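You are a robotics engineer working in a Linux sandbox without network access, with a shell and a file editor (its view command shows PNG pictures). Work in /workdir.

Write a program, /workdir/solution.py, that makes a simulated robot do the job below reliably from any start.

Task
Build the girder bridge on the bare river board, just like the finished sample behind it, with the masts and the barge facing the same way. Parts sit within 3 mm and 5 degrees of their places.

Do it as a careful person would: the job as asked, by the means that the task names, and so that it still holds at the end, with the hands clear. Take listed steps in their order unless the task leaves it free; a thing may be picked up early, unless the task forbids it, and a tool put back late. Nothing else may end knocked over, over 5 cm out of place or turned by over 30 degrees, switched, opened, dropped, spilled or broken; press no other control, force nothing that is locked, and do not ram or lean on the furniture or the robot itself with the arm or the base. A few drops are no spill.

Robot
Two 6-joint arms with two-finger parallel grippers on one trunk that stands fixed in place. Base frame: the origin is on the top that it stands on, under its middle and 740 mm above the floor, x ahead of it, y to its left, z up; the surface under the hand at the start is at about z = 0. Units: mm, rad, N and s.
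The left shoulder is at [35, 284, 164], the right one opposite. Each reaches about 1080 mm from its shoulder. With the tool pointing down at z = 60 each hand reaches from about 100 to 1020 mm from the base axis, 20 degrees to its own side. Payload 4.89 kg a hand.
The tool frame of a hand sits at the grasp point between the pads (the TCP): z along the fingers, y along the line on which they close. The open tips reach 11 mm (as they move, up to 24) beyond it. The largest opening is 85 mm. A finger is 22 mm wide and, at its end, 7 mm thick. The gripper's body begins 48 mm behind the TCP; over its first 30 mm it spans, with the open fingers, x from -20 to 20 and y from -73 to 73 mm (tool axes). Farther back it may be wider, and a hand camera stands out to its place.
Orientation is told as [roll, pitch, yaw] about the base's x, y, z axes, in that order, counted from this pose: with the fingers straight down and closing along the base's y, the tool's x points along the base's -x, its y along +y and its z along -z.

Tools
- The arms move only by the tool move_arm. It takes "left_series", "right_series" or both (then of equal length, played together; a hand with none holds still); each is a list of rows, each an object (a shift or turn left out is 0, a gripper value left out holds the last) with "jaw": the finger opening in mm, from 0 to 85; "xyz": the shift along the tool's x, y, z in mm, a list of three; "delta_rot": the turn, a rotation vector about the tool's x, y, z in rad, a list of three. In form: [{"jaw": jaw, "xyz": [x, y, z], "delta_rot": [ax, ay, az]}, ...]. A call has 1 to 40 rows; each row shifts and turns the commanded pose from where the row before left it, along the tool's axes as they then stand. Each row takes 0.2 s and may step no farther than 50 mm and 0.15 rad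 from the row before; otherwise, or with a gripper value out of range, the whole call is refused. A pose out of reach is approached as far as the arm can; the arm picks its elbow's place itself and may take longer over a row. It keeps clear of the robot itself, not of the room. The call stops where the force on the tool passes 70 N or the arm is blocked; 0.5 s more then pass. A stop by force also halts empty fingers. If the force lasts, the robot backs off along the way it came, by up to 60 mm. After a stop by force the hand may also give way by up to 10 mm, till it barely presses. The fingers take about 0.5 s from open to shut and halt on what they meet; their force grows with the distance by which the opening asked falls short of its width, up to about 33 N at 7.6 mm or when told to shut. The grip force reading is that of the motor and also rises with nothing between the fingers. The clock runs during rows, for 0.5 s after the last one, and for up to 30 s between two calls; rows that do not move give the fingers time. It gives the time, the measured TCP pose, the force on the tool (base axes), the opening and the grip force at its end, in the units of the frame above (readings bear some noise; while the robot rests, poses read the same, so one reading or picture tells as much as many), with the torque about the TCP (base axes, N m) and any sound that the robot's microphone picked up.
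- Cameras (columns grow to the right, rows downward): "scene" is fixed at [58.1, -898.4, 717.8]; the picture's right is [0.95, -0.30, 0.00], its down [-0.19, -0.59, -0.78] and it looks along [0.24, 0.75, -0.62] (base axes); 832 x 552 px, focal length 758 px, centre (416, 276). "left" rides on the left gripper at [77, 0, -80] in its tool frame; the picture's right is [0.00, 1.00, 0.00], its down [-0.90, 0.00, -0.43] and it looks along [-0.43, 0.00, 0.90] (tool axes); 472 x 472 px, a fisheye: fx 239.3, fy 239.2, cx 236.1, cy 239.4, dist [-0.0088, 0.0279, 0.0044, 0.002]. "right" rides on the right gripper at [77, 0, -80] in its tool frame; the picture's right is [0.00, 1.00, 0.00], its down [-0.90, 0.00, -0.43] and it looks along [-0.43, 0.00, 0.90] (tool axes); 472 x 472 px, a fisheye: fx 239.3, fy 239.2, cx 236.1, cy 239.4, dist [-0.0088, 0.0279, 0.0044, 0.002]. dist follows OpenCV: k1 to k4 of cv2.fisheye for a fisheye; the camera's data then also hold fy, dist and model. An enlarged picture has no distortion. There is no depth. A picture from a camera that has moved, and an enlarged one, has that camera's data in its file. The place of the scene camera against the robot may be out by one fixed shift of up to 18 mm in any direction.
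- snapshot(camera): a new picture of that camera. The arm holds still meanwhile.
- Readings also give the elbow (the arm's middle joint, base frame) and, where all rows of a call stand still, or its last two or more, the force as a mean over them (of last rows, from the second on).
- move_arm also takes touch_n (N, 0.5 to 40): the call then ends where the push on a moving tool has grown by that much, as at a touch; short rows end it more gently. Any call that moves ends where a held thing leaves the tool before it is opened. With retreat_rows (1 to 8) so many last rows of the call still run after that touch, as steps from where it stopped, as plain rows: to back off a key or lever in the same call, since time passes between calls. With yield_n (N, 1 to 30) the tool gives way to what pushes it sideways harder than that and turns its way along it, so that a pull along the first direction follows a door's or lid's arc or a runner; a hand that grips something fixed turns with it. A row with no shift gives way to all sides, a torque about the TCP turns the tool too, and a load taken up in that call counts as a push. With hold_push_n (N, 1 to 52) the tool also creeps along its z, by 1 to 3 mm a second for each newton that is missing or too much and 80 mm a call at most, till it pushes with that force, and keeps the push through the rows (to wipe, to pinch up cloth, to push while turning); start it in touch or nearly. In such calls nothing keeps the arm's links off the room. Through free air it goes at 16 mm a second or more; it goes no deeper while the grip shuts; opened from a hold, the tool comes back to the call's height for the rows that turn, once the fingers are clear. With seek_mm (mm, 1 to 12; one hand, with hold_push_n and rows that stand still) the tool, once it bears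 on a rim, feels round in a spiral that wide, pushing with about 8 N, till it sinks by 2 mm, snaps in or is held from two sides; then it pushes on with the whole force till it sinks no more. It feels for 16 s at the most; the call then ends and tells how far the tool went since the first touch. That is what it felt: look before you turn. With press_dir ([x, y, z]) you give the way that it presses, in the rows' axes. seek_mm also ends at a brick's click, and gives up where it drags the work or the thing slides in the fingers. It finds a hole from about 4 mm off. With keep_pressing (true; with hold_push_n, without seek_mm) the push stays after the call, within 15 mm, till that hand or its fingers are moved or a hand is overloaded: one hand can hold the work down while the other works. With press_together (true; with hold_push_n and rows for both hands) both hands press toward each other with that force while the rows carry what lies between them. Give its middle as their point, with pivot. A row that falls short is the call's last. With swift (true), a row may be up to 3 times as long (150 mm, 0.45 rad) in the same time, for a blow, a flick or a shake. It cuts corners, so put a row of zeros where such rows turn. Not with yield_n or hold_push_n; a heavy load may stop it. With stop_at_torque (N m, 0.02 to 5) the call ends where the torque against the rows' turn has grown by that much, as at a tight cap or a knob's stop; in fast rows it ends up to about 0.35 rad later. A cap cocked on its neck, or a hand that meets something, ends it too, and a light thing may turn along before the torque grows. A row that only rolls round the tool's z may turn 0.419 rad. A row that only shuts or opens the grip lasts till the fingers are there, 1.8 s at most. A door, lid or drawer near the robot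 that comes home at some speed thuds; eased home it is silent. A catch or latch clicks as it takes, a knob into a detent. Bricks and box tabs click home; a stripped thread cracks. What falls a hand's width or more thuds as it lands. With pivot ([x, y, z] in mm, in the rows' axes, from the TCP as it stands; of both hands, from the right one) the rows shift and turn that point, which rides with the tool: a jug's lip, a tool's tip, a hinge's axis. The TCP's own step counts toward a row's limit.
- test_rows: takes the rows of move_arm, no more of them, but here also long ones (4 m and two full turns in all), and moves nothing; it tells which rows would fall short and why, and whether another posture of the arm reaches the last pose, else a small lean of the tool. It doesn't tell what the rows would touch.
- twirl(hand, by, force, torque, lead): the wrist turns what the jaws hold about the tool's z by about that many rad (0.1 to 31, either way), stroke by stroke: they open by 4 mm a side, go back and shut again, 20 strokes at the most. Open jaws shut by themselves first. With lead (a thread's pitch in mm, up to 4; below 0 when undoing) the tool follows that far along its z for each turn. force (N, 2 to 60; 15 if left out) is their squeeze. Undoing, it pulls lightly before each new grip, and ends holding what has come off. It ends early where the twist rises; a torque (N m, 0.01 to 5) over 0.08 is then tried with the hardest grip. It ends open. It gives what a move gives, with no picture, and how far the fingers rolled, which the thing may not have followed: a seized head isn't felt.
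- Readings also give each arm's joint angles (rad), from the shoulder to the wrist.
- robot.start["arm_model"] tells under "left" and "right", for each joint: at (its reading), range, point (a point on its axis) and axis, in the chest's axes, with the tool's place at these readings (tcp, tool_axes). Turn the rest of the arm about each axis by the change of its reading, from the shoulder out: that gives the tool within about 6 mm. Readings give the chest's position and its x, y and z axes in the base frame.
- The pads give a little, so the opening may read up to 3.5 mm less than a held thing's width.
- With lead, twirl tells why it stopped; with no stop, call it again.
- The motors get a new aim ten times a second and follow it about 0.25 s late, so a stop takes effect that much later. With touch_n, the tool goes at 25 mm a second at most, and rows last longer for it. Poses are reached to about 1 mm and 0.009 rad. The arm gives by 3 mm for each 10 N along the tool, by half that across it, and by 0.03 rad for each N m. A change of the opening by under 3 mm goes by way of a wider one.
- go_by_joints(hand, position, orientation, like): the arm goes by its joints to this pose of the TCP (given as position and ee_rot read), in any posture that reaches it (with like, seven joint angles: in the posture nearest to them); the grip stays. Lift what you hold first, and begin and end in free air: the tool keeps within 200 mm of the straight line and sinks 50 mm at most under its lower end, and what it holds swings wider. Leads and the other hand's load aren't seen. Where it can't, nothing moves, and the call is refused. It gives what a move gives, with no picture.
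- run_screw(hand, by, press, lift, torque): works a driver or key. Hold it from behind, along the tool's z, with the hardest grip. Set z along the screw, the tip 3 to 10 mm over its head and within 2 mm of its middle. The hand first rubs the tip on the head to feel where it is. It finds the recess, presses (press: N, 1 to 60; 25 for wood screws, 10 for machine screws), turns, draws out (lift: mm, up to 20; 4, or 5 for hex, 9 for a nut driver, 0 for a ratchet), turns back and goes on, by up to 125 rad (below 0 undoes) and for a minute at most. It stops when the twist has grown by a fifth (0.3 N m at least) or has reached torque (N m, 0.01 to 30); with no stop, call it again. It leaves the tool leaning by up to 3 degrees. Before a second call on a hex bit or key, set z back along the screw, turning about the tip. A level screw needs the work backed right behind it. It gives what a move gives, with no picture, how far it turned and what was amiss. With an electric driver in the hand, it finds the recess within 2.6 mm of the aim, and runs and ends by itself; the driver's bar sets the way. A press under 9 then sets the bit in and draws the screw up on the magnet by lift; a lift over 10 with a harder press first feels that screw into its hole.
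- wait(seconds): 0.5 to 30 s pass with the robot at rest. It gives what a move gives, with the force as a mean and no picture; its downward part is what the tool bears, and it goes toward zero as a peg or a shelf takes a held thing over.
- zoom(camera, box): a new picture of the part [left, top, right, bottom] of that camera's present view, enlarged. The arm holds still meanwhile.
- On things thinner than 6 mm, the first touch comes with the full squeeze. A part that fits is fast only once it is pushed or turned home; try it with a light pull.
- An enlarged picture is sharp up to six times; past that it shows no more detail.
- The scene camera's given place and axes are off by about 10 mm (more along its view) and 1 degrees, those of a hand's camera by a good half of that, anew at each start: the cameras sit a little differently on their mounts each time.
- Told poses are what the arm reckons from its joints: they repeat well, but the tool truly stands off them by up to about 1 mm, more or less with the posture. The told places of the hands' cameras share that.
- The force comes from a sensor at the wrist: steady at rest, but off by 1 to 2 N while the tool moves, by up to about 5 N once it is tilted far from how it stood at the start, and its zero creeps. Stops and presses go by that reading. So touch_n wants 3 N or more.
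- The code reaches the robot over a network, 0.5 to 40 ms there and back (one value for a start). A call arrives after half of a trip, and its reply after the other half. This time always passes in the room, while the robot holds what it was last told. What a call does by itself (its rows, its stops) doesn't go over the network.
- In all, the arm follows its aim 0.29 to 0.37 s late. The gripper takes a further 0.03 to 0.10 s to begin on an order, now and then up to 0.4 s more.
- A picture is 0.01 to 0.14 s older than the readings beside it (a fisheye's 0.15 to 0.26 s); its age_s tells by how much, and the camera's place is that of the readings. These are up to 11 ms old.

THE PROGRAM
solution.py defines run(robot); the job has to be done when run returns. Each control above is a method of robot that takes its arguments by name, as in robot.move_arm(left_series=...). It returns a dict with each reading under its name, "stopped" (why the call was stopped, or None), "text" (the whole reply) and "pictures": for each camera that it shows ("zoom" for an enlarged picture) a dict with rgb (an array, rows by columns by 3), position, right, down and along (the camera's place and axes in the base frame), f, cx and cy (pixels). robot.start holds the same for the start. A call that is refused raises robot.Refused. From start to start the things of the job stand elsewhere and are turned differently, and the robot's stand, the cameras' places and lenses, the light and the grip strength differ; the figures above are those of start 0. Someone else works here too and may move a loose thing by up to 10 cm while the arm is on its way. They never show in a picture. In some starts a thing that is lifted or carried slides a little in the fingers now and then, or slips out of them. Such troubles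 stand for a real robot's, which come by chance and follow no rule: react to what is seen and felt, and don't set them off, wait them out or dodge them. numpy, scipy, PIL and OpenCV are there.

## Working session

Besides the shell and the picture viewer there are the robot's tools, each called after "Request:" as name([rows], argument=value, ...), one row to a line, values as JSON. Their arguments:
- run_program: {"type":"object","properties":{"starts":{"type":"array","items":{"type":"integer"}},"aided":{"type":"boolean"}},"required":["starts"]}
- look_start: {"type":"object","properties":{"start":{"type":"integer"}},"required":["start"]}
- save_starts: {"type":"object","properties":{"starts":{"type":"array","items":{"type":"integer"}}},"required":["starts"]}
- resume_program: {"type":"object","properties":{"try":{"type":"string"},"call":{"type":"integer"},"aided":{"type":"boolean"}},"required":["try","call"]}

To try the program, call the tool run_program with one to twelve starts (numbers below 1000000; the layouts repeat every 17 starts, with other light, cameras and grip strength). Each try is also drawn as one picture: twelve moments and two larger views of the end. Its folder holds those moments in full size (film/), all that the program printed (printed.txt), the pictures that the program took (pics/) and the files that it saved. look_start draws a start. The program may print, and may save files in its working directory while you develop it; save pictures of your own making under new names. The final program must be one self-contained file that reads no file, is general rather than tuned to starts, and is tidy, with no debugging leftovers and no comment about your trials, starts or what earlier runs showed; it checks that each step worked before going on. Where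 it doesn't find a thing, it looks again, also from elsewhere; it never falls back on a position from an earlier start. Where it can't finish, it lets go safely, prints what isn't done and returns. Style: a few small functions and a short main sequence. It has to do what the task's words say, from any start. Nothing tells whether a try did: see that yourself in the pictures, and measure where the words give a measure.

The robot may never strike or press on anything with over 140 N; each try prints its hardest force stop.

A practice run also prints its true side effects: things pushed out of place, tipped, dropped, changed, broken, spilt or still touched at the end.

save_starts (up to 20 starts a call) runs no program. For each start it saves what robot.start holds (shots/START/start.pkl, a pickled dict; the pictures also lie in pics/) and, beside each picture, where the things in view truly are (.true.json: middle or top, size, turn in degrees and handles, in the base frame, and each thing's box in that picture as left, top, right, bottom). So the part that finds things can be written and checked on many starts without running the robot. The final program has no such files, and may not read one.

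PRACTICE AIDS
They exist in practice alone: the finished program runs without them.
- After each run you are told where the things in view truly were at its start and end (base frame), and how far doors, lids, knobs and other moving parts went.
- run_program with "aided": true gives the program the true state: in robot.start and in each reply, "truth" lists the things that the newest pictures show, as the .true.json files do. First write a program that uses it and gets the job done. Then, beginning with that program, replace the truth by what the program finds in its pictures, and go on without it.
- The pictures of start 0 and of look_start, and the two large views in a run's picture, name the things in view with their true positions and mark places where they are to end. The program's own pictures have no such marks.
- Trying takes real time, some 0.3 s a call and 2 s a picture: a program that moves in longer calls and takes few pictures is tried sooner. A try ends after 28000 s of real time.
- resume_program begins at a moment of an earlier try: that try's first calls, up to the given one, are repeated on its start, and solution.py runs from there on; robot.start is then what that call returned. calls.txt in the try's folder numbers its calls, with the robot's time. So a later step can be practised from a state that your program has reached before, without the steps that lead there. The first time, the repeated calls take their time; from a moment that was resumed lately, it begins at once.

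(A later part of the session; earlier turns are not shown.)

```bash
cd /workdir; ls runs; ls runs/016_start5; cat runs/016_start5/printed.txt; sed -n 1,220p runs/016_start5/log.txt | cut -c1-230
```

```text
002_start1
003_start0
004_start0
005_start0
006_start0
007_start0
008_start0
008_start6
009_start19
009_start23
009_start24
009_start25
009_start27
009_start31
010_start0
011_start0
012_start0
013_start0
013_start1
013_start2
013_start3
013_start4
013_start5
014_start4
015_start0
016_start0
016_start3
016_start4
016_start40
016_start41
016_start42
016_start43
016_start5
calls.txt
checkpoints.pkl
film
film.png
log.txt
pics
printed.txt
solution.py
views.pkl
Setback: the abutment is not as it should be in the hand.
Setback: the left arm stopped: stopped in row 33 (left hand): the arm was blocked (forearm on something outside); the commanded pose is now the measured one.
Setback: the pier does not stand where it was put.
Setback: the pier is no longer there.
Setback: the left arm stopped: stopped in row 24 (left hand): the arm was blocked (forearm on something outside); the commanded pose is now the measured one.
Setback: the pier does not stand where it was put.
Setback: the pier does not stand where it was put.
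Setback: the left arm stopped: stopped in row 21 (left hand): the arm was blocked (forearm on something outside); the commanded pose is now the measured one.
Setback: the pier does not stand where it was put.
Setback: the pier does not stand where it was put.
Setback: the right arm stopped: stopped in row 30 (right hand): the arm was blocked (forearm on something outside); the commanded pose is now the measured one.
A mast is not found near where it was.
Setback: the pier does not stand where it was put.
A pier is not found near where it was.
Setback: no pier is found.
Setback: the pier is no longer there.
A abutment is not found near where it was.
Setback: the pier is no longer there.
Setback: the pier is no longer there.
Setback: the pier is no longer there.
Not in place: pier, abutment, barge, deck, deck, girder, girder, girder, girder, brace, brace, mast, mast.
[c53 v15 102s] tuned right 11 (329.2,0.5,-0.3,-89.9) 0.94
[c92 v26 212s] tuned left 11 (328.5,0.4,-0.1,-90.0) 0.89
[c104 v30 263s] sample barge [0.87 0.48]
[c110 v32 281s] sample mast [0.86 0.57 0.77 0.58]
[c116 v34 299s] sample mast [0.89 0.55 0.69 0.59]
[c163 v48 418s]   stock deck (439.8,150.0,0.4,88.0)
[c163 v48 423s]   stock deck (458.9,-79.3,-0.5,80.9)
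[c163 v48 432s]   stock abutment (522.2,-410.4,0.4,84.2)
[c163 v48 441s]   stock abutment (647.7,265.9,0.4,-42.3)
[c163 v48 456s]   stock girder (332.5,322.4,0.5,89.7)
[c163 v48 472s]   stock girder (213.8,247.4,0.1,-118.6)
[c163 v48 491s]   stock girder (406.9,-279.3,-1.3,-108.5)
[c163 v48 502s]   stock girder (248.6,-304.5,-0.5,-104.1)
[c163 v48 505s]   stock brace (408.8,-476.0,0.5,-0.6)
[c163 v48 508s]   stock brace (476.5,409.6,-0.1,107.5)
[c163 v48 511s]   stock pier (549.9,-206.9,-0.2,60.8)
[c163 v48 515s]   stock barge (529.5,-97.1,-0.1,-96.7)
[c163 v48 522s]   stock mast (525.0,200.7,0.2,-149.6)
[c163 v48 531s]   stock mast (518.3,89.7,-0.1,84.8)
[c163 v48 531s] checkpoint
[c175 v52 577s]   check deck 2 1.01 [ 0.3   0.03 -0.18 -0.08]
[c175 v52 577s]   check girder 1 0.88 [-0.27 -0.01  0.01 -0.11]
[c175 v52 577s]   check pier 1 0.96 [ 0.45  0.33  0.01 -0.17]
[c175 v52 577s]   check barge 2 0.86 [-0.43 -0.14 -0.05  0.34]
[c175 v52 577s]   check mast 1 0.87 [ 0.09 -0.35  0.01  0.17]
[c175 v52 577s] pick pier right (549.9,-206.9,0.0,60.8) cost 0 lean 0.0
[c181 v54 589s]   found (550.2,-206.6,-0.2,60.8) 0.89
[c184 v55 593s]   remeasure pier (550.2,-206.9,-0.3,60.7) 0.98
[c184 v55 593s]   remeasure pier (550.2,-206.8,-0.2,60.7) 0.88
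[c188 v55 598s]   grip [ 0.27  0.24 -0.48  0.06 -0.02  0.13] 56.0 [-0.4  0.2  0.5]
[c188 v55 599s]   bridge (329.2,0.6,-0.1,-90.0) 0.95
[c188 v55 599s]   remeasure river board (329.2,0.6,-0.0,-90.0) 0.95
[c191 v56 606s]   load [-0.01  0.45  0.08 -0.   -0.1   0.06] 0.89 [-0.41  0.47  0.39  0.02  0.3  -0.25] 0.88
[c191 v56 606s]   bridge (329.3,0.6,-0.1,-90.0) 0.96
[c191 v56 606s]   remeasure river board (329.3,0.6,-0.1,-90.0) 0.96
[c192 v56 608s]   settled [ 0.59 -0.29 10.69 -0.01 -0.18  0.18] [-0.1  0.  -0.3]
[c193 v56 612s]   down [-0.3  -0.42 -0.1  -0.12 -0.07  0.18] [-0.7 -0.8  0.9] True
[c198 v57 617s]   remeasure pier (335.4,0.5,12.1,-89.6) 0.89
[c198 v57 617s]   placed [ 0.08  0.    0.15  0.   -0.02  0.37]
[c198 v57 617s] checkpoint
[c210 v61 640s]   check deck 1 1.01 [ 0.72 -0.58  0.16 -0.07]
[c210 v61 640s]   check abutment 1 0.95 [ 0.47 -0.22  0.02  0.07]
[c210 v61 640s]   check girder 2 0.83 [-0.39  0.41 -0.24 -0.17]
[c210 v61 640s]   check girder 1 0.79 [-0.58  0.69 -0.04 -0.09]
[c210 v61 640s]   check brace 1 0.92 [ 0.64  0.38 -0.04  0.13]
[c210 v61 640s] pick abutment right (522.2,-410.4,0.0,84.2) cost 0 lean 0.0
[c216 v63 655s]   found (522.0,-410.2,-0.3,84.2) 0.9
[c219 v64 659s]   remeasure abutment (521.9,-410.2,-0.2,84.2) 0.95
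[c219 v64 659s]   remeasure abutment (521.9,-410.2,-0.3,84.2) 0.91
[c223 v64 666s]   grip [ 0.06  0.26 -0.42 -0.06 -0.    0.29] 56.0 [-0.5 -0.2 -0.3]
[c223 v64 667s]   bridge (329.1,0.5,-0.1,-90.0) 0.87
[c223 v64 667s]   remeasure river board (329.1,0.5,-0.1,-90.0) 0.89
[c226 v65 681s]   load [ 0.01  0.49  5.57  0.09 -0.35  0.1 ] 0.89 [ 0.11  0.49  5.46  0.14 -0.38  0.12] 0.89
[c226 v65 681s]   bridge (329.0,0.6,0.1,-90.0) 0.89
[c226 v65 681s]   remeasure river board (329.0,0.6,-0.0,-90.0) 0.89
[c230 v65 689s]   settled [ 0.16 -0.03 11.62  0.09 -0.03 -0.07] [ 0.1 -0.4 -1.7]
[c231 v65 694s]   down [ 0.28 -0.13  0.12  0.09 -0.14 -0.01] [0.1 0.2 0.7] True
[c236 v66 702s]   remeasure abutment (335.4,-159.6,12.2,-90.0) 0.88
[c236 v66 702s]   placed [ 0.19  0.27  0.46  0.   -0.01 -0.02]
[c236 v66 702s] checkpoint
[c254 v70 733s]   check deck 2 0.99 [-0.16 -0.32  0.02  0.01]
[c254 v70 733s]   check abutment 1 0.94 [ 0.8   0.22  0.08 -0.05]
[c254 v70 733s]   check girder 1 0.82 [-0.08 -0.34  0.01  0.11]
[c254 v70 733s]   check mast 2 0.9 [-0.3   0.48 -0.   -0.18]
[c254 v70 733s]   check mast 2 0.81 [-0.21 -0.51 -0.02 -0.97]
[c254 v70 733s] pick abutment left (647.7,265.9,0.0,-42.3) cost 0 lean 0.0
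[c260 v72 745s]   found (647.9,265.3,0.3,-42.4) 0.88
[c263 v73 748s]   remeasure abutment (648.1,265.4,0.4,-42.5) 0.94
[c263 v73 748s]   remeasure abutment (648.0,265.3,0.2,-42.4) 0.87
[c269 v73 756s]   grip [ 0.25  0.51 -0.44 -0.32 -0.12 -0.03] 56.0 [0.1 0.  0.7]
[c269 v73 757s]   bridge (328.8,-0.1,-0.2,-89.9) 0.93
[c269 v73 757s]   remeasure river board (328.8,-0.1,-0.2,-89.9) 0.93
[c272 v74 772s]   load [-0.   -1.33  4.45  0.65  3.46 -0.62] 0.56 [-10.24  -0.26  15.31   1.39  -2.62  -0.85] 0.61
[c272 v74 772s] TROUBLE the abutment is not as it should be in the hand
[c274 v74 776s]   aside (170.0,119.9,0.0,90.0)
[c277 v75 785s]   load [-0.    0.12  4.51  0.59  3.6  -0.46] 0.52 [-11.06   0.14  15.86   0.38  -2.93  -1.83] 0.86
[c278 v75 787s]   settled [ 0.36  0.25 11.45  0.06 -0.12 -0.12] [ 0.   0.9 -1.2]
[c279 v75 791s]   down [-0.37 -0.22  0.43 -0.11  0.   -0.05] [0.7 0.3 1. ] True
[c287 v77 801s]   remeasure abutment (170.1,119.5,0.0,90.1) 0.83
[c315 v85 853s]   bridge (324.2,-5.2,-0.4,-88.8) 0.64
[c315 v85 854s]   check pier 8 0.44 [ 4.74 -0.2   0.08  5.51]
[c315 v85 854s]   lost pier (330.2,-5.2,11.8,-88.4)
[c315 v85 854s]   check abutment 4 0.66 [ 0.06 -0.06 -0.07 -0.01]
[c315 v85 854s]   check deck 4 0.43 [-4.63  0.16 -0.49 -1.93]
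[c315 v85 854s]   lost deck (439.8,150.0,0.0,88.0)
[c315 v85 855s]   check deck 5 0.95 [ 0.25  0.07 -0.33 -0.04]
[c315 v85 855s]   check girder 1 0.82 [ 0.69 -0.07 -0.12  0.08]
[c315 v85 855s]   check barge 4 0.81 [-0.14 -0.31  0.09  0.51]
[c315 v85 855s]   check mast 1 0.85 [-0.06  0.11  0.04 -3.69]
[c315 v85 855s]   check mast 3 0.86 [-0.05 -0.51 -0.21  0.53]
[c315 v85 855s]   check abutment 1 0.92 [-0.59 -0.21 -0.11 -0.18]
[c333 v91 888s]   check deck 5 0.96 [ 0.04 -0.03 -0.54 -0.1 ]
[c333 v91 888s]   check barge 2 0.8 [-0.48 -0.25 -0.05 -0.33]
[c333 v91 888s]   check mast 2 0.84 [ 0.09 -0.31  0.04 -0.59]
[c333 v91 892s]   locate pier (330.6,-12.4,55.8,-88.8 up [-0. -0. -1.]) 0.93 [0.72 0.71 0.71 0.69 0.68 0.68 0.68 0.64] [0.93 0.93 0.54 0.72 0.71 0.92 0.54 0.92]
[c351 v97 929s]   check mast 6 0.81 [-0.19  0.46 -0.11 -0.15]
[c351 v97 929s]   check mast 6 0.87 [-0.32 -0.3  -0.3  -1.2 ]
[c351 v97 929s]   check pier 1 0.99 [ 0.   -0.12 -0.04  0.28]
[c351 v97 938s]   locate deck (428.6,136.9,-0.3,97.3) 0.96 [0.82 0.81 0.78 0.78 0.59 0.58 0.57 0.55] [0.96 0.96 0.94 0.94 0.51 0.48 0.42 0.42]
[c351 v97 938s] checkpoint
[c351 v97 939s] pick pier left (330.6,-12.4,55.8,-88.8 up [-0. -0. -1.]) cost 0.02 lean 0.0
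[c357 v99 954s]   found (330.6,-12.3,56.0,-89.1 up [-0.   -0.01 -1.  ]) 0.84
[c360 v100 957s]   remeasure pier (330.4,-12.3,56.2,-88.9 up [-0. -0. -1.]) 0.97
[c360 v100 957s]   remeasure pier (330.4,-12.4,56.1,-88.9 up [-0. -0. -1.]) 0.87
[c365 v100 965s]   grip [ 0.01  0.33 -0.45  0.12 -0.11 -0.06] 56.0 [0.3 0.2 0.1]
[c365 v100 966s]   meeting (467.6,37.6,240.0,118.6 up [ 0.04 -1.    0.  ]) 1
[c367 v100 978s]   >> stopped in row 33 (left hand): the arm was blocked (forearm on something outside); the commanded pose is now the measured one 647.7
[c367 v100 978s] TROUBLE the left arm stopped: stopped in row 33 (left hand): the arm was blocked (forearm on something outside); the commanded pose is now the measured one
[c369 v100 980s]   meeting (467.6,37.6,240.0,118.6 up [ 0.04 -1.    0.  ]) 1
[c371 v100 983s]   >> stopped in row 4 (left hand): the arm was blocked (forearm on something outside); the commanded pose is now the measured one 652.4
[c372 v100 987s]   >> stopped in row 7 (left hand): the arm was blocked (forearm on something outside); the commanded pose is now the measured one 655.1
[c402 v108 1042s]   bridge (324.7,-12.3,-0.6,-88.9) 0.89
[c402 v108 1042s]   check abutment 4 0.92 [-0.12 -0.13 -0.02 -0.01]
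[c402 v108 1043s]   check deck 5 0.94 [-1.31 -0.23 -0.31 -0.12]
[c402 v108 1043s]   check girder 1 0.83 [ 0.22 -0.08 -0.11  0.14]
[c402 v108 1043s]   check barge 3 0.79 [-0.19 -0.17  0.09 -0.03]
[c402 v108 1043s]   check mast 1 0.88 [-0.1   0.25  0.05 -4.31]
[c402 v108 1043s]   check mast 2 0.87 [-0.09 -0.67 -0.07  0.77]
[c402 v108 1043s]   check abutment 1 0.91 [-0.13 -0.43 -0.08 -0.3 ]
[c402 v108 1044s]   check deck 4 0.96 [ 0.31 -0.41 -0.28 -0.02]
[c420 v114 1075s]   check deck 6 0.94 [-1.87  0.05 -0.44 -0.11]
[c420 v114 1076s]   check barge 5 0.79 [ 0.28 -0.18 -0.17 -0.03]
[c420 v114 1076s]   check mast 3 0.9 [-0.37  0.12 -0.26 -0.02]
[c420 v114 1076s]   check mast 6 0.78 [-0.27 -0.23 -0.13 -0.44]
[c420 v114 1077s]   check deck 5 0.96 [ 0.25  0.21 -0.21  0.  ]
[c420 v114 1082s]   locate pier (465.0,40.5,27.8,-93.6 up [-0.  1. -0.]) 0.85 [0.64 0.62 0.62 0.6  0.59 0.57 0.57 0.56] [0.5  0.49 0.46 0.85 0.53 0.45 0.48 0.65]
[c420 v114 1082s] checkpoint
[c420 v114 1082s] pick pier left (465.0,40.5,27.8,-93.6 up [-0.  1. -0.]) cost 3.29 lean 0.7
[c427 v116 1099s]   found (465.2,40.5,27.9,132.6 up [ 0.  1. -0.]) 0.72
[c430 v117 1102s]   remeasure pier (465.4,40.3,28.5,57.9 up [0. 1. 0.]) 0.83
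[c430 v117 1102s]   remeasure pier (465.2,40.5,28.3,155.6 up [ 0.    1.   -0.01]) 0.72
[c436 v117 1112s]   grip [-0.8   0.62 -0.31  0.05  0.28  0.22] 28.0 [ 0.1 -1.4  1. ]
[c436 v117 1112s]   draw out [4.9  0.98 2.  ]
[c437 v117 1115s]   aside (210.0,-52.3,0.0,-0.0)
[c440 v118 1125s]   load [ 0.01 -0.06  3.03  0.01  3.61 -0.05] 0.61 [ 3.55 -0.03 -2.1   0.64 -4.91  0.18] 0.55
[c441 v118 1126s]   settled [-0.46  0.18 11.08 -0.03 -0.18 -0.28] [ 0.5 -0.1  2.7]
[c442 v118 1128s]   down [-0.63  0.06  8.07 -0.43 -0.25 -0.31] [0.1 0.  3.6] True
[c445 v118 1133s]   >> test left hand would fall short: row 3 (row 3: the arm would meet the robot's body; short by 30.0 mm and 0.0 rad; no clear posture reaches the last pose from here; it does with the tool turned by [-0.192, -0
[c446 v118 1133s]   >> test left hand would fall short: row 3 (row 3: the arm would meet the robot's body; short by 30.0 mm and 0.0 rad; no clear posture reaches the last pose from here; it does with the tool turned by [-0.192, -0
[c452 v120 1139s]   remeasure pier (208.7,-54.8,-0.0,-0.2) 0.37
[c452 v120 1139s]   lost pier (210.0,-52.3,0.0,-0.0)
[c452 v120 1139s] TROUBLE the pier does not stand where it was put
[c482 v128 1188s]   bridge (324.6,-12.4,-0.6,-88.9) 0.9
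[c482 v128 1188s]   check abutment 4 0.92 [-0.12 -0.08 -0.01 -0.07]
[c482 v128 1189s]   check deck 5 0.95 [-1.46 -0.12 -0.31 -0.08]
[c482 v128 1189s]   check barge 4 0.81 [-0.18 -0.27  0.07  0.39]
[c482 v128 1189s]   check mast 1 0.89 [ 0.02  0.3   0.04 -3.86]
[c482 v128 1189s]   check mast 3 0.81 [ 0.08 -0.55 -0.25  0.92]
[c482 v128 1190s]   check deck 4 0.97 [ 0.39 -0.16 -0.34 -0.01]
[c500 v134 1224s]   check deck 1 0.94 [-1.5   0.05 -0.1  -0.17]
[c500 v134 1224s]   check barge 1 0.84 [-0.35  0.16 -0.01 -0.73]
[c500 v134 1224s]   check abutment 3 0.93 [ 0.3   0.11  0.01 -0.13]
[c500 v134 1228s]   locate pier (209.4,-53.8,56.0,-1.6 up [ 0.08 -0.17 -0.98]) 0.63 [0.66 0.64 0.64 0.63 0.63 0.61 0.61 0.6 ] [0.44 0.4  0.46 0.41 0.4  0.42 0.4  0.52]
[c500 v134 1228s] checkpoint
[c500 v134 1228s] pick pier left (209.4,-53.8,56.0,-1.6 up [ 0.08 -0.17 -0.98]) cost 0.8 lean 0.08
[c506 v136 1240s]   found (209.6,-52.7,53.4,-1.5 up [ 0.07 -0.06 -1.  ]) 0.54
[c506 v136 1240s]   lost pier (209.4,-53.8,56.0,-1.6 up [ 0.08 -0.17 -0.98])
[c506 v136 1240s] TROUBLE the pier is no longer there
[c536 v144 1297s]   bridge (324.7,-12.4,-0.6,-88.9) 0.9
[c536 v144 1298s]   check abutment 4 0.91 [-0.1  -0.12  0.03  0.09]
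[c536 v144 1299s]   check deck 5 0.96 [-1.48 -0.2  -0.32 -0.06]
[c536 v144 1299s]   check barge 4 0.81 [-0.14 -0.19 -0.02  0.37]
[c536 v144 1299s]   check mast 1 0.87 [-0.21  0.24  0.06 -4.03]
[c536 v144 1299s]   check mast 4 0.83 [ 0.19 -0.58 -0.27  0.46]
[c536 v144 1300s]   check deck 4 0.97 [ 0.43 -0.4  -0.33  0.01]
[c554 v150 1331s]   check deck 1 0.94 [-1.37 -0.   -0.11 -0.18]
[c554 v150 1331s]   check barge 1 0.83 [-0.55  0.13 -0.02 -0.64]
[c554 v150 1331s]   check abutment 3 0.93 [ 0.33 -0.01  0.25 -0.19]
[c554 v150 1336s]   locate pier (208.8,-76.4,39.4,2.1 up [-0.02  0.95 -0.33]) 0.51 [0.66 0.65 0.63 0.63 0.62 0.62 0.61 0.61] [0.39 0.48 0.41 0.47 0.37 0.4  0.42 0.47]
[c572 v156 1367s]   check deck 3 0.96 [-1.55 -0.28 -0.57 -0.05]
[c572 v156 1367s]   check mast 1 0.88 [ 0.17 -0.03  0.02 -1.67]
[c572 v156 1368s]   check mast 3 0.86 [ 0.02 -0.27 -0.23 -1.44]
[c572 v156 1368s]   check abutment 3 0.89 [ 0.16  0.01 -0.01 -0.04]
[c572 v156 1368s]   check deck 6 0.97 [ 0.34 -0.25 -0.16 -0.01]
[c572 v156 1372s]   locate pier (210.9,-69.2,59.8,170.2 up [-0.02 -0.87 -0.49]) 0.44 [0.61 0.58 0.57 0.57 0.56 0.55 0.55 0.55] [0.41 0.43 0.37 0.42 0.43 0.39 0.38 0.42]
[c576 v157 1383s]   >> test left hand would fall short: row 7, 8 (row 7: the arm would meet the robot's body; short by 7.0 mm and 0.035 rad; no clear posture reaches the last pose from here)
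[c577 v157 1384s]   >> test left hand would fall short: row 7 (row 7: the arm would meet the robot's body; short by 13.0 mm and 0.052 rad; no clear posture reaches the last pose from here)
[c593 v162 1418s]   check abutment 6 0.91 [ 0.54 -0.17 -0.24 -0.08]
[c593 v162 1422s]   locate pier (209.9,-54.0,51.7,179.7 up [ 0.  0. -1.]) 0.9 [0.7  0.69 0.68 0.65 0.65 0.65 0.64 0.62] [0.59 0.62 0.54 0.76 0.63 0.76 0.59 0.9 ]
[c593 v162 1422s] checkpoint
[c593 v162 1422s] pick pier left (209.9,-54.0,51.7,179.7 up [ 0.  0. -1.]) cost 0.02 lean 0.01
[c599 v164 1438s]   found (209.9,-54.3,51.7,-179.9 up [-0.01 -0.   -1.  ]) 0.84
[c602 v165 1441s]   remeasure pier (210.0,-54.3,51.9,179.6 up [-0.01  0.   -1.  ]) 0.98
[c602 v165 1441s]   remeasure pier (209.6,-54.3,52.0,-180.0 up [-0.   -0.01 -1.  ]) 0.86
[c606 v165 1448s]   grip [-0.27  0.47  0.3   0.02  0.09 -0.18] 56.0 [0.5 0.1 1.1]
[c606 v165 1449s]   meeting (467.6,30.4,239.9,118.6 up [ 0.03 -1.    0.  ]) 1
[c608 v165 1460s]   >> stopped in row 24 (left hand): the arm was blocked (forearm on something outside); the commanded pose is now the measured one 1074.6
[c608 v165 1460s] TROUBLE the left arm stopped: stopped in row 24 (left hand): the arm was blocked (forearm on something outside); the commanded pose is now the measured one
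[c610 v165 1463s]   meeting (467.6,30.4,239.9,118.6 up [ 0.03 -1.    0.  ]) 1
[c611 v165 1464s]   >> test left hand would fall short: row 15 (row 15: joint 4 at its end (1 is at the shoulder); short by 6.0 mm and 0.087 rad; another posture of the arm reaches the last pose)
[c612 v165 1464s]   >> test left hand would fall short: row 17 (row 17: joint 4 at its end (1 is at the shoulder); short by 7.0 mm and 0.07 rad; another posture of the arm reaches the last pose)
[c614 v165 1467s]   >> stopped in row 4 (left hand): the arm was blocked (forearm on something outside); the commanded pose is now the measured one 1078.3
[c615 v165 1469s]   >> stopped in row 3 (left hand): the arm was blocked (forearm on something outside); the commanded pose is now the measured one 1080.1
[c645 v173 1528s]   bridge (324.8,-12.4,-0.6,-88.9) 0.9
[c645 v173 1528s]   check abutment 4 0.92 [-0.1  -0.1  -0.05 -0.01]
[c645 v173 1529s]   check deck 5 0.94 [-1.82 -0.46 -0.46 -0.32]
[c645 v173 1529s]   check barge 4 0.81 [-0.14 -0.21 -0.08  0.27]
[c645 v173 1529s]   check mast 1 0.89 [-0.14  0.19  0.05 -4.21]
[c645 v173 1529s]   check mast 3 0.81 [ 0.15 -0.73 -0.16  1.19]
[c645 v173 1529s]   check deck 4 0.97 [ 0.46 -0.35 -0.18 -0.03]
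[c663 v179 1565s]   check deck 5 0.95 [-2.07 -0.36 -0.16 -0.32]
[c663 v179 1565s]   check barge 4 0.85 [ 0.1  -0.29 -0.03  0.19]
[c663 v179 1566s]   check mast 5 0.89 [-0.3   0.25 -0.1   0.78]
[c663 v179 1566s]   check mast 6 0.86 [-0.23 -0.26  0.03 -0.5 ]
[c663 v179 1566s]   check deck 6 0.96 [ 0.17 -0.02  0.07  0.01]
[c663 v179 1571s]   locate pier (410.0,24.0,13.6,137.3 up [ 0.97 -0.    0.25]) 0.87 [0.76 0.74 0.74 0.73 0.72 0.71 0.71 0.7 ] [0.48 0.49 0.42 0.87 0.47 0.5  0.49 0.45]
[c663 v179 1571s] checkpoint
[c663 v179 1571s] pick pier left (410.0,24.0,13.6,137.3 up [ 0.97 -0.    0.25]) cost 4.0 lean 0.62
[c669 v181 1584s]   found (410.0,23.8,13.6,137.3 up [ 0.97 -0.    0.25]) 0.78
[c672 v182 1588s]   remeasure pier (410.0,23.7,13.6,137.3 up [ 0.97 -0.    0.25]) 0.87
[c672 v182 1589s]   remeasure pier (410.0,23.8,13.6,137.3 up [ 0.97 -0.    0.25]) 0.8
[c678 v182 1599s]   grip [ 0.03 -0.07 -0.28 -0.17 -0.2   0.23] 56.0 [-0.2 -0.7  1.3]
[c678 v182 1599s]   aside (210.0,-12.4,0.0,-0.0)
[c681 v183 1617s]   load [ 0.    0.04  0.36  0.13 -0.04 -0.15] 0.94 [-1.35  0.26 -5.88  0.79 -4.65 -0.21] 0.68
[c682 v183 1619s]   settled [ 0.05  0.11 11.38  0.2  -0.05 -0.29] [-0.1  0.1  1.5]
[c683 v183 1622s]   down [ 0.35  0.11  7.98  0.2  -0.05 -0.29] [0.2 0.1 3.1] True
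[c691 v185 1632s]   remeasure pier (211.1,-11.9,0.0,-0.3) 0.46
[c691 v185 1632s]   lost pier (210.0,-12.4,0.0,-0.0)
[c691 v185 1632s] TROUBLE the pier does not stand where it was put
[c721 v193 1692s]   bridge (324.6,-12.4,-0.7,-88.9) 0.9
```

```bash
cd /workdir; for r in runs/016_start*; do echo == $r; grep -E "pick |load |TROUBLE|left the tool|felt|seek" $r/log.txt | sed -E 's/^\[c([0-9]+) v[0-9]+ [0-9]+s\]/c\1/' | awk '/pick/{printf "\n%s %s %s:", $1,$3,$4; next} /load/{ sub(/^c[0-9]+ +load/,""); printf " L%s", $0; next} {printf " !! %s", substr($0,1,90)}' | cut -c1-330 | head -24; done
```

```text
== runs/016_start0

c169 pier right: L [ 0.01 -0.    0.68 -0.    0.3   0.  ] 0.90 [ 0.38  0.02  0.36 -0.01 -0.   -0.11] 0.94
c203 abutment right: L [ 0.01 -0.03  0.16 -0.1   0.1  -0.06] 0.89 [ 0.08 -0.01  0.08 -0.14  0.1  -0.09] 0.89
c238 abutment right: L [ 0.03 -0.05  0.44  0.21 -0.19  0.01] 0.78 [ 0.81  0.05 -0.23  0.16  0.15 -0.1 ] 0.90
c276 barge right: L [ 0.    0.01 -0.21 -0.08  0.25 -0.07] 0.91 [ 0.19 -0.01 -0.51 -0.42  0.   -0.24] 0.90
c313 deck right: L [ 0.02 -0.02  0.25 -0.01 -0.11  0.26] 0.95 [ 0.05 -0.02  0.2   0.01 -0.08  0.27] 0.95
c346 deck right: L [ 0.03 -0.   -0.21  0.02 -0.05 -0.14] 0.95 [ 0.1   0.01 -0.3   0.04 -0.01 -0.14] 0.95
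c381 girder right: L [ 0.   -0.03  0.56  0.04 -0.09  0.04] 0.94 [0.19 0.   0.27 0.08 0.01 0.06] 0.91
c420 girder right: L [0.   0.15 0.6  0.17 1.63 0.04] 0.85 [ 0.59  0.31 -1.14  0.4   1.19  0.14] 0.80 !! c447   >> seek time_s: 739.9 left_position: [-454.5, 765.5, 398.6] left_ee_rot: [-0.002, 0 !! c447   felt [ 2.08 -0.11 -0.61  0.66 -1.19  0.15] [ 0.4 -0.1  1.2]
c461 girder right: !! c479   >> stopped in row 21 (right hand): the held thing left the tool; the commanded pose !! c479 TROUBLE the right arm stopped: stopped in row 21 (right hand): the held thing left th
c538 girder right: L [ 0.    0.13  0.39  0.38 -0.04 -0.09] 0.82 [ 0.98  0.37 -1.45  0.63  1.23  0.11] 0.79
c581 girder left: L [ 0.    0.15  0.27  0.15 -0.51 -0.12] 0.89 [ 0.2   0.18 -0.3   0.27 -0.01 -0.12] 0.89
c623 brace right: !! c642   >> stopped in row 20 (right hand): the held thing left the tool; the commanded pose !! c642 TROUBLE the right arm stopped: stopped in row 20 (right hand): the held thing left th
c704 brace right: L [-0.01  0.    0.45  0.1  -0.21  0.27] 0.96 [-0.04  0.02  0.5   0.16 -0.22  0.29] 0.96
c740 brace right: L [ 0.   -0.02  0.33  0.12 -0.12  0.13] 0.95 [ 0.01 -0.01  0.33  0.18 -0.12  0.15] 0.95
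c775 mast right: L [-0.    0.01 -0.32  0.05 -0.06  0.  ] 0.93 [-0.43 -0.01  0.16  0.06  0.1   0.01] 0.94
c809 mast right: L [-0.    0.04 -0.06  0.07  0.07  0.06] 0.90 [-0.53 -0.02  0.52  0.04  0.27  0.19] 0.95
== runs/016_start3

c172 pier right: L [-0.    0.28 -0.38 -0.04 -0.02  0.04] 0.93 [-0.13  0.28 -0.31 -0.04  0.09  0.02] 0.94
c210 abutment right: L [ 0.    0.32  0.1   0.19  0.15 -0.08] 0.92 [ 0.05  0.33  0.06  0.22  0.14 -0.1 ] 0.92
c247 abutment right: L [-0.    0.25 -0.28 -0.06  0.01 -0.11] 0.92 [-0.02  0.26 -0.26 -0.11 -0.01 -0.15] 0.91
c287 barge right: L [ 0.    0.28 -0.3  -0.03 -0.2  -0.05] 0.87 [ 0.32  0.2  -0.8  -0.13 -0.07  0.04] 0.84
c321 deck right: L [ 0.02  0.32  0.04  0.15 -0.22 -0.03] 0.96 [ 0.09  0.34 -0.03  0.24 -0.16 -0.02] 0.96
c354 deck right: L [ 0.03  0.3   0.22  0.04 -0.19 -0.03] 0.96 [ 0.13  0.31  0.1   0.08 -0.13 -0.03] 0.97
c387 girder right: !! c403   >> stopped in row 10 (right hand): the held thing left the tool; the commanded pose !! c403 TROUBLE the right arm stopped: stopped in row 10 (right hand): the held thing left th
c465 girder right: L [ 0.    0.4   0.04  0.13 -0.06 -0.16] 0.89 [ 1.01  0.41 -1.6  -0.    1.23 -0.21] 0.88
c499 girder right: L [ 0.    0.28  0.11 -0.01 -0.16 -0.16] 0.90 [ 0.82  0.27 -1.31 -0.17  0.93 -0.19] 0.87
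c533 girder right: L [ 0.    0.24  0.61 -0.22  0.18  0.01] 0.85 [ 1.11  0.26 -1.29 -0.07  1.4   0.06] 0.86
c577 girder left: L [ 0.   -0.07  0.37  0.03 -0.24  0.07] 0.84 [ 2.38  0.16 -3.34  0.47  1.79  0.26] 0.86
c614 brace left: L [-0.03 -0.25 -0.06 -0.16 -0.04 -0.13] 0.96 [-0.21 -0.27  0.18 -0.19 -0.11 -0.14] 0.97
c662 brace right: L [-0.06  0.3  -0.74  0.05  0.16 -0.13] 0.94 [-0.34  0.31 -0.41  0.07  0.04 -0.14] 0.97
c696 mast right: L [-0.    0.43 -0.23  0.29  0.06  0.17] 0.94 [-0.77  0.48  0.43  0.37  0.38  0.32] 0.96
c735 mast right: L [-0.    0.32  0.06  0.19 -0.12 -0.13] 0.86 [-1.32  0.4   1.35  0.25  0.4  -0.44] 0.85
== runs/016_start4

c171 pier right: L [-0.01  0.41 -0.04  0.18 -0.28 -0.15] 0.90 [-0.31  0.42  0.25  0.24 -0.08 -0.18] 0.90
c204 abutment right: L [-0.03  0.43 -0.7  -0.03  0.35  0.08] 0.84 [-0.51  0.35 -0.24  0.12  0.3   0.22] 0.89
c243 abutment right: L [-0.02  0.36  0.06  0.05  0.14 -0.13] 0.91 [-0.17  0.35  0.19  0.02  0.12 -0.16] 0.91
c284 barge right: L [ 0.    0.33 -0.6  -0.08  0.12  0.08] 0.86 [ 0.14  0.26 -0.93 -0.25  0.24  0.19] 0.85
c321 deck right: L [ 0.09  0.33  0.65  0.04 -0.45  0.19] 0.86 [ 0.59  0.34 -0.05  0.09 -0.13  0.19] 0.94
c358 deck right: L [ 0.02  0.34  0.32  0.14 -0.14 -0.11] 0.94 [ 0.04  0.37  0.3   0.24 -0.16 -0.11] 0.94
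c391 girder right: L [ 0.01  0.45 -0.21  0.39  0.18  0.06] 0.84 [ 0.43  0.5  -0.65  0.53 -0.01  0.11] 0.88
c431 girder right: L [0.01 0.46 0.48 0.18 0.11 0.06] 0.88 [0.35 0.5  0.07 0.28 0.02 0.09] 0.88
c466 girder right: L [ 0.    0.48 -0.67  0.4  -0.04  0.12] 0.85 [ 0.05  0.53 -0.86  0.52 -0.18  0.16] 0.85
c498 girder right: L [ 0.    0.37  0.07  0.08 -0.01  0.05] 0.88 [ 0.69  0.44 -1.45  0.28  1.12  0.1 ] 0.87
c535 brace right: L [ 0.02  0.27 -0.07  0.05 -0.22 -0.08] 0.97 [ 0.1   0.28 -0.16  0.08 -0.21 -0.08] 0.97
c572 brace right: L [-0.05  0.24  0.08 -0.14 -0.2  -0.04] 0.96 [-0.22  0.23  0.3  -0.18 -0.25 -0.05] 0.98
c615 mast right: L [-0.    0.43 -0.52  0.24 -0.03  0.15] 0.87 [-0.78  0.07  0.27 -0.03  0.29  1.03] 0.85
c649 mast right: L [-0.    0.53 -0.07  0.3   0.06  0.28] 0.96 [-0.26  0.62  0.15  0.42  0.18  0.79] 0.98
== runs/016_start40

c144 pier right: L [-0.01  0.11 -0.01  0.1   0.05 -0.09] 0.95 [-0.32  0.16  0.32  0.1   0.28 -0.21] 0.92
c182 abutment right: !! c188 TROUBLE the abutment is no longer there
c241 abutment right: !! c250 TROUBLE the abutment is no longer there
c312 abutment right: L [-0.02  0.09 -0.19  0.12 -0.04 -0.15] 0.85 [-0.27  0.11  0.09  0.1  -0.06 -0.16] 0.87
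c355 abutment right: L [-0.02  0.09 -0.21  0.05  0.11 -0.04] 0.88 [-0.24  0.09  0.03  0.04  0.09 -0.07] 0.90
c393 barge right: L [ 0.    0.12 -0.33 -0.09  1.72  0.01] 0.91 [ 0.69  0.08 -0.8  -0.01  0.72  0.23] 0.91
c425 deck right: L [-0.08  0.08 -1.09 -0.23  0.4  -0.13] 0.81 [-0.74  0.11  0.    0.01 -0.22 -0.16] 0.96
c458 deck right: L [ 0.13  0.14  0.18 -0.02  0.16 -0.01] 0.95 [ 0.29  0.13  0.01 -0.01 -0.02 -0.  ] 0.97
c494 girder right: L [ 0.    0.23 -0.1   0.4   1.82 -0.2 ] 0.83 [ 0.59  0.23 -1.88  0.5   1.31 -0.19] 0.88
c531 girder right: L [-0.    0.1  -0.3   0.22 -0.16 -0.19] 0.88 [-0.04  0.17 -0.21  0.29 -0.17 -0.22] 0.85
c570 girder right: L [ 0.    0.17 -0.31  0.14 -0.01 -0.07] 0.85 [ 0.79  0.2  -2.01  0.34  1.25 -0.12] 0.86
c605 girder right: L [-0.    0.11 -0.07  0.21  1.7  -0.15] 0.87 [ 0.44  0.11 -1.71  0.32  1.27 -0.14] 0.88 !! c627   >> seek time_s: 1125.9 left_position: [-455.2, 764.3, 400.4] left_ee_rot: [0.002, - !! c627   felt [ 1.84  0.39  0.   -0.54 -1.06 -0.3 ] [-0.6  0.1  0.9]
c644 brace right: L [-0.05  0.05 -0.29 -0.17 -0.15  0.01] 0.95 [-0.24  0.03 -0.05 -0.25 -0.2  -0.01] 0.98
c682 brace right: L [-0.04  0.08 -0.11 -0.12 -0.1  -0.04] 0.95 [-0.17  0.06  0.06 -0.2  -0.14 -0.06] 0.96
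c722 mast right: L [-0.    0.27 -0.07  0.09  0.08  0.2 ] 0.96 [-0.8   0.28  0.77  0.1   0.41  0.32] 0.94
c760 mast right: L [-0.   -0.01  0.06 -0.16  0.06  0.07] 0.98 [ 0.13 -0.01 -0.04 -0.16 -0.01  0.2 ] 0.97
== runs/016_start41

c169 pier right: L [-0.01  0.01 -0.05 -0.02  0.15  0.27] 0.89 [-0.37 -0.    0.3   0.23  0.34  0.5 ] 0.94
c253 abutment left: L [ 0.02 -0.07 -0.04 -0.05  0.06 -0.03] 0.89 [ 0.25 -0.05 -0.27 -0.05  0.01 -0.06] 0.88
c338 abutment right: L [-0.01 -0.1  -0.25 -0.29  0.19  0.08] 0.88 [-0.   -0.09 -0.23 -0.37  0.11  0.04] 0.86
c428 barge left: L [ 0.    0.43 -0.5  -0.05 -0.62  0.02] 0.98 [ 0.17  0.39 -0.67 -0.23 -0.82 -0.08] 0.98
c514 deck right: L [-0.04  0.04 -0.06  0.21  0.05  0.1 ] 0.94 [-0.12  0.07  0.04  0.31  0.03  0.11] 0.94
c598 deck left: L [ 0.14 -0.    0.41  0.06  0.15  0.16] 0.93 [ 0.34  0.    0.21  0.08 -0.06  0.16] 0.96
c677 girder right: L [-0.   -0.01  0.1   0.33  0.04  0.11] 0.86 [-0.08  0.05  0.12  0.42  0.09  0.12] 0.89
c758 girder left: L [ 0.   -0.08  0.19  0.08 -0.71  0.02] 0.90 [ 0.11 -0.06 -0.01  0.09 -0.55  0.02] 0.92
c840 girder right: L [ 0.    0.09  1.31 -0.15  0.53  0.11] 0.79 [ 1.24 -0.45 -2.29 -1.06  1.32 -0.08] 0.80 !! c912 TROUBLE no girder is found !! c992 TROUBLE no girder is found !! c1070 TROUBLE no girder is found !! c1149 TROUBLE no girder is found !! c1227 TROUBLE no girder is found !! c1307 TROUBLE no girder is found !! c1386 
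== runs/016_start42

c172 pier right: L [-0.01  0.31  0.17 -0.01  0.11 -0.13] 0.91 [-0.35  0.33  0.5  -0.2   0.35 -0.23] 0.90
c208 abutment right: L [-0.    0.41  0.54  0.21  0.04 -0.04] 0.91 [ 0.02  0.41  0.53  0.25  0.03 -0.04] 0.91
c251 abutment left: L [-0.03 -0.19 -0.17 -0.09  0.05  0.22] 0.92 [-0.33 -0.18  0.12 -0.04  0.02  0.24] 0.94
c289 barge left: !! c299 TROUBLE the barge is no longer there
c356 barge left: L [ 0.   -0.19  0.02  0.04  0.27  0.2 ] 0.89 [ 0.08 -0.14 -0.15  0.28  0.35  0.29] 0.88
c395 deck left: L [ 0.01 -0.09  0.13  0.02 -0.26  0.03] 0.96 [ 0.06 -0.09  0.05  0.05 -0.22  0.03] 0.96
c431 deck left: L [-0.07 -0.05 -0.31  0.16 -0.02  0.02] 0.95 [-0.32 -0.03  0.09  0.28 -0.2   0.03] 0.97
c470 girder left: L [ 0.01 -0.12 -0.62 -0.37  0.06 -0.04] 0.89 [ 0.34 -0.15 -1.04 -0.47  0.02 -0.08] 0.90
c507 girder left: L [-0.   -0.17  0.81  0.07  2.15 -0.07] 0.86 [-0.22 -0.15  0.12  0.1  -0.2  -0.06] 0.93
c547 girder left: L [ 0.   -0.1   1.4  -0.21  2.48  0.03] 0.87 [ 1.13 -0.13 -1.95 -0.05  1.65  0.09] 0.84 !! c575   >> seek time_s: 976.1 left_position: [360.1, 76.5, 139.6] left_ee_rot: [-0.001, -0. !! c575   felt [ 2.79  0.15 -1.37  0.   -0.83 -0.05] [ 0.8 -0.1  0.8]
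c592 girder left: L [-0.   -0.17  0.02 -0.13  0.07 -0.02] 0.89 [-0.16 -0.19  0.32 -0.19 -0.1  -0.04] 0.89
c630 brace left: L [ 0.01 -0.22  0.   -0.18 -0.12  0.07] 0.98 [ 0.04 -0.24 -0.04 -0.26 -0.11  0.06] 0.98
c671 brace left: L [ 0.02 -0.19 -0.01 -0.12 -0.    0.04] 0.98 [ 0.09 -0.2  -0.12 -0.17  0.03  0.04] 0.98
c708 mast left: L [-0.   -0.35 -0.22 -0.23  0.07 -0.15] 0.92 [-0.5  -0.32  0.24 -0.23  0.28 -0.3 ] 0.87
c740 mast left: L [-0.   -0.13 -0.16 -0.07  0.37 -0.02] 0.84 [-0.57 -0.62  0.42 -0.59  0.58 -1.28] 0.93
== runs/016_start43

c172 pier right: L [-0.   -0.24 -5.57  0.24 -0.21 -0.47] 0.50 [11.46 -0.42 15.85  0.37 -2.26 -0.99] 0.61 !! c193 TROUBLE the pier is not as it should be in the hand L [ 0.   -0.15  4.88  0.08  1.93 -0.07] 0.35 [11.56 -0.43 15.78  0.17 -1.7  -1.2 ] 0.74
c246 pier right: L [ 0.01 -0.27 -0.06  0.17  0.17 -0.1 ] 0.87 [ 0.15 -0.27 -0.22  0.26  0.1  -0.09] 0.87
c284 abutment right: L [-0.01 -0.41 -0.1  -0.01  0.25  0.21] 0.85 [-0.09 -0.43 -0.    0.01  0.24  0.28] 0.85
c317 abutment right: L [ 0.   -0.35  0.27  0.17 -0.08  0.01] 0.84 [ 0.03 -0.36  0.25  0.26 -0.11  0.07] 0.84
c359 barge right: L [ 0.01 -0.34  0.57  0.03 -0.16  0.36] 0.84 [ 0.79 -0.34 -0.61  0.16  0.13  0.65] 0.88 !! c379   >> seek time_s: 633.5 left_position: [-455.0, 765.3, 400.4] left_ee_rot: [0.002, 0. !! c379   felt [ 1.11  0.52  0.69 -0.07 -0.33  0.  ] [0.9 0.5 1. ]
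c396 deck right: L [ 0.03 -0.39  0.59 -0.18 -0.28  0.13] 0.91 [ 0.18 -0.41  0.34 -0.29 -0.15  0.14] 0.92
c431 deck right: !! c440 TROUBLE the deck is no longer there
c506 deck left: L [ 0.11 -0.28 -0.14  0.06  0.35  0.06] 0.93 [ 0.28 -0.27 -0.32  0.08  0.19  0.06] 0.95
c539 girder left: L [ 0.   -0.32 -0.09 -0.31  0.1  -0.21] 0.84 [ 0.84 -0.16 -1.22 -0.15  1.6  -0.18] 0.83
c577 girder left: L [ 0.   -0.3   5.39 -0.04  0.4  -0.32] 0.80 [ 0.26 -0.2   6.12  0.11  2.47 -0.17] 0.77
c613 girder left: L [-0.   -0.62 -5.38  0.5   1.83  0.16] 0.59 [ 5.33  0.4  -0.49  1.91  0.47 -0.11] 0.65 !! c637   >> seek time_s: 1099.9 left_position: [363.7, 57.4, 145.8] left_ee_rot: [0.031, -0. !! c637   felt [-3.72 -1.22  8.35 -0.2  -0.86 -0.87] [ 1.4  6.  10.9] L [ 0.   -0.1   6.35 -0.2  -0.01 -0.28] 0.85 [-3.47 -0.2   8
c657 girder left: L [ 0.   -0.24 -0.13 -0.09  0.07 -0.19] 0.82 [ 1.22 -0.14 -2.19 -0.16  2.47 -0.04] 0.77
c690 brace left: L [ 0.04 -0.41  0.4  -0.07 -0.04 -0.14] 0.95 [ 0.21 -0.43  0.19 -0.18  0.03 -0.16] 0.97
c726 brace left: L [-0.01 -0.34 -0.15  0.06  0.01 -0.33] 0.97 [-0.07 -0.35 -0.08  0.06 -0.01 -0.33] 0.97
c759 mast left: L [ 0.   -0.15  0.19  0.07  0.27  0.02] 0.96 [ 1.59 -0.14 -0.24  0.08 -0.76  0.04] 0.89
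c793 mast left: L [-0.   -0.21 -0.1   0.1   0.02 -0.05] 0.98 [-0.52 -0.24  0.39  0.09  0.23 -0.19] 0.97
== runs/016_start5

c175 pier right: L [-0.01  0.45  0.08 -0.   -0.1   0.06] 0.89 [-0.41  0.47  0.39  0.02  0.3  -0.25] 0.88
c210 abutment right: L [ 0.01  0.49  5.57  0.09 -0.35  0.1 ] 0.89 [ 0.11  0.49  5.46  0.14 -0.38  0.12] 0.89
c254 abutment left: L [-0.   -1.33  4.45  0.65  3.46 -0.62] 0.56 [-10.24  -0.26  15.31   1.39  -2.62  -0.85] 0.61 !! c272 TROUBLE the abutment is not as it should be in the hand L [-0.    0.12  4.51  0.59  3.6  -0.46] 0.52 [-11.06   0.14  15.86   0.38  -2.93  -1.83] 0.86
c351 pier left: !! c367 TROUBLE the left arm stopped: stopped in row 33 (left hand): the arm was blocked (for
c420 pier left: L [ 0.01 -0.06  3.03  0.01  3.61 -0.05] 0.61 [ 3.55 -0.03 -2.1   0.64 -4.91  0.18] 0.55 !! c452 TROUBLE the pier does not stand where it was put
c500 pier left: !! c506 TROUBLE the pier is no longer there
c593 pier left: !! c608 TROUBLE the left arm stopped: stopped in row 24 (left hand): the arm was blocked (for
c663 pier left: L [ 0.    0.04  0.36  0.13 -0.04 -0.15] 0.94 [-1.35  0.26 -5.88  0.79 -4.65 -0.21] 0.68 !! c691 TROUBLE the pier does not stand where it was put
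c739 pier left: L [-0.    0.69 -1.41  0.09 -3.67 -0.1 ] 0.58 [ 1.78  0.43 -0.11 -0.04 -8.42 -0.62] 0.64 !! c767 TROUBLE the pier does not stand where it was put
c815 pier left: !! c831 TROUBLE the left arm stopped: stopped in row 21 (left hand): the arm was blocked (for
c956 pier right: L [-0.    0.48  0.03 -0.06 -1.14  0.03] 0.76 [ 0.91  0.34 -1.16 -0.34 -3.89 -0.11] 0.77 !! c989 TROUBLE the pier does not stand where it was put
c1038 pier right: L [-0.01  0.47 -0.24  0.01 -0.09  0.01] 0.73 [-0.52  0.48  0.15 -0.27  0.55 -0.3 ] 0.73 !! c1064 TROUBLE the pier does not stand where it was put
c1113 pier right: !! c1128 TROUBLE the right arm stopped: stopped in row 30 (right hand): the arm was blocked (
c1309 pier left: L [-0.    0.13  0.57 -0.04 -0.84 -0.03] 0.54 [ 10.37   0.03  18.74   0.23 -13.68   0.31] 0.32 !! c1336 TROUBLE the pier does not stand where it was put !! c1510 TROUBLE no pier is found
c1597 pier left: !! c1603 TROUBLE the pier is no longer there
c1825 pier right: !! c1835 TROUBLE the pier is no longer there
c1887 pier right: !! c1893 TROUBLE the pier is no longer there
c1944 pier right: !! c1953 TROUBLE the pier is no longer there
```

```bash
cd /workdir; for r in runs/016_start*; do echo "$r $(tail -1 $r/log.txt | cut -c1-60) $(stat -c %y $r/log.txt) $(tail -1 $r/calls.txt | cut -c1-80)"; done; sed -n '/c182 /,/c312 /p' runs/016_start40/log.txt | cut -c1-220
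```

```text
runs/016_start0 [c861 v213 2059s]   check mast 2 0.9 [-0.45  0.13 -0.02  0.1 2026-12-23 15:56:51.218242096 +0000 871 1502.2 s move_arm
runs/016_start3 [c784 v194 1864s]   check mast 2 0.94 [-0.01  0.31  0.31  0. 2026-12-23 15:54:04.326235057 +0000 794 1375.1 s move_arm
runs/016_start4 [c700 v175 1750s]   check mast 2 0.93 [0.24 0.11 0.25 0.82] 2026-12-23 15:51:42.622229080 +0000 710 1237.0 s move_arm
runs/016_start40 [c810 v202 1905s]   check mast 2 0.88 [ 0.35 -0.18  0.09 -0. 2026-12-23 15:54:41.722236634 +0000 819 1462.2 s move_arm
runs/016_start41 [c2175 v598 4724s] TROUBLE no girder is found 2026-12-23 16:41:44.021915432 +0000 2184 3852.9 s move_arm
runs/016_start42 [c787 v196 1873s]   check mast 2 0.91 [ 0.01 -0.21  0.03  0. 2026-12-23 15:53:45.082234245 +0000 797 1370.4 s move_arm
runs/016_start43 [c843 v211 2062s]   check mast 2 0.87 [-0.08 -0.01  0.34  0. 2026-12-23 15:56:52.342242143 +0000 853 1472.0 s move_arm
runs/016_start5 [c1953 v545 4214s] TROUBLE the pier is no longer there 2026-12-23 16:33:13.513160888 +0000 1963 3531.0 s move_arm
[c182 v50 550s]   check deck 2 0.97 [-0.05 -0.04 -0.28  0.03]
[c182 v50 550s]   check abutment 2 0.94 [-0.24 -0.3  -0.36 -0.06]
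[c182 v50 551s]   check girder 2 0.76 [ 0.03  0.14 -0.29  0.09]
[c182 v50 551s]   check girder 1 0.74 [-0.   -0.5  -0.    0.11]
[c182 v50 551s] pick abutment right (141.7,-898.5,0.0,24.5) cost 0 lean 0.0
[c188 v52 565s]   found (141.2,-898.9,0.2,24.7) 0.51
[c188 v52 565s]   lost abutment (141.7,-898.5,0.0,24.5)
[c188 v52 565s] TROUBLE the abutment is no longer there
[c221 v60 635s]   bridge (329.6,-499.6,-0.2,-90.0) 0.87
[c221 v60 636s]   check pier 8 0.88 [ 0.14 -0.12  0.13 -0.34]
[c221 v60 636s]   check deck 5 0.95 [ 0.27 -0.42 -0.07  0.08]
[c221 v60 636s]   check deck 1 0.92 [ 0.25 -0.2  -0.11  0.01]
[c221 v60 637s]   check barge 2 0.83 [-0.32 -0.01 -0.02 -0.18]
[c221 v60 637s]   check mast 2 0.86 [-0.42  0.03  0.18  1.17]
[c241 v66 681s]   check deck 4 0.94 [-0.05  0.2   0.29  0.1 ]
[c241 v66 681s]   check girder 4 0.75 [-0.01 -0.06  0.12 -0.09]
[c241 v66 687s]   locate abutment (178.2,-859.6,54.2,-159.1 up [ 0.01 -0.01 -1.  ]) 0.68 [0.65 0.64 0.61 0.61 0.61 0.6  0.6  0.6 ] [0.45 0.51 0.63 0.48 0.44 0.64 0.67 0.44]
[c241 v66 687s] checkpoint
[c241 v66 687s] pick abutment right (178.2,-859.6,54.2,-159.1 up [ 0.01 -0.01 -1.  ]) cost 0.06 lean 0.02
[c247 v68 702s]   found (178.1,-859.5,54.2,-159.3 up [ 0.01  0.01 -1.  ]) 0.64
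[c250 v69 705s]   remeasure abutment (173.9,-860.5,52.5,-161.2 up [ 0.13  0.05 -0.99]) 0.64
[c250 v69 705s]   remeasure abutment (174.7,-860.2,51.1,-160.6 up [ 0.17  0.04 -0.99]) 0.56
[c250 v69 705s]   lost abutment (173.9,-860.5,52.5,-161.2 up [ 0.13  0.05 -0.99])
[c250 v69 705s] TROUBLE the abutment is no longer there
[c282 v77 763s]   bridge (329.5,-499.7,-0.3,-89.9) 0.87
[c282 v77 763s]   check pier 8 0.87 [ 0.13 -0.19  0.09 -0.35]
[c282 v77 763s]   check deck 5 0.95 [ 0.3  -0.37 -0.29  0.11]
[c282 v77 764s]   check deck 1 0.93 [-0.07 -0.   -0.08  0.04]
[c282 v77 764s]   check barge 2 0.85 [-0.21  0.1  -0.12 -0.11]
[c282 v77 764s]   check mast 2 0.86 [-0.26 -0.1   0.07  1.23]
[c302 v83 805s]   check deck 5 0.95 [-0.02  0.3   0.09  0.08]
[c302 v83 805s]   check girder 6 0.76 [-0.04  0.01 -0.08  0.03]
[c302 v83 806s]   check girder 1 0.74 [-0.4  -0.79 -0.02  0.22]
[c302 v83 806s]   check barge 1 0.79 [-0.25 -0.41 -0.   -0.13]
[c302 v83 811s]   locate abutment (178.3,-859.3,0.2,20.8) 0.87 [0.62 0.59 0.58 0.58 0.58 0.58 0.58 0.58] [0.5  0.55 0.57 0.49 0.76 0.45 0.47 0.56]
[c302 v83 811s] checkpoint
[c312 v86 836s] pick abutment right (171.9,-209.1,0.0,102.7) cost 0 lean 0.0
```

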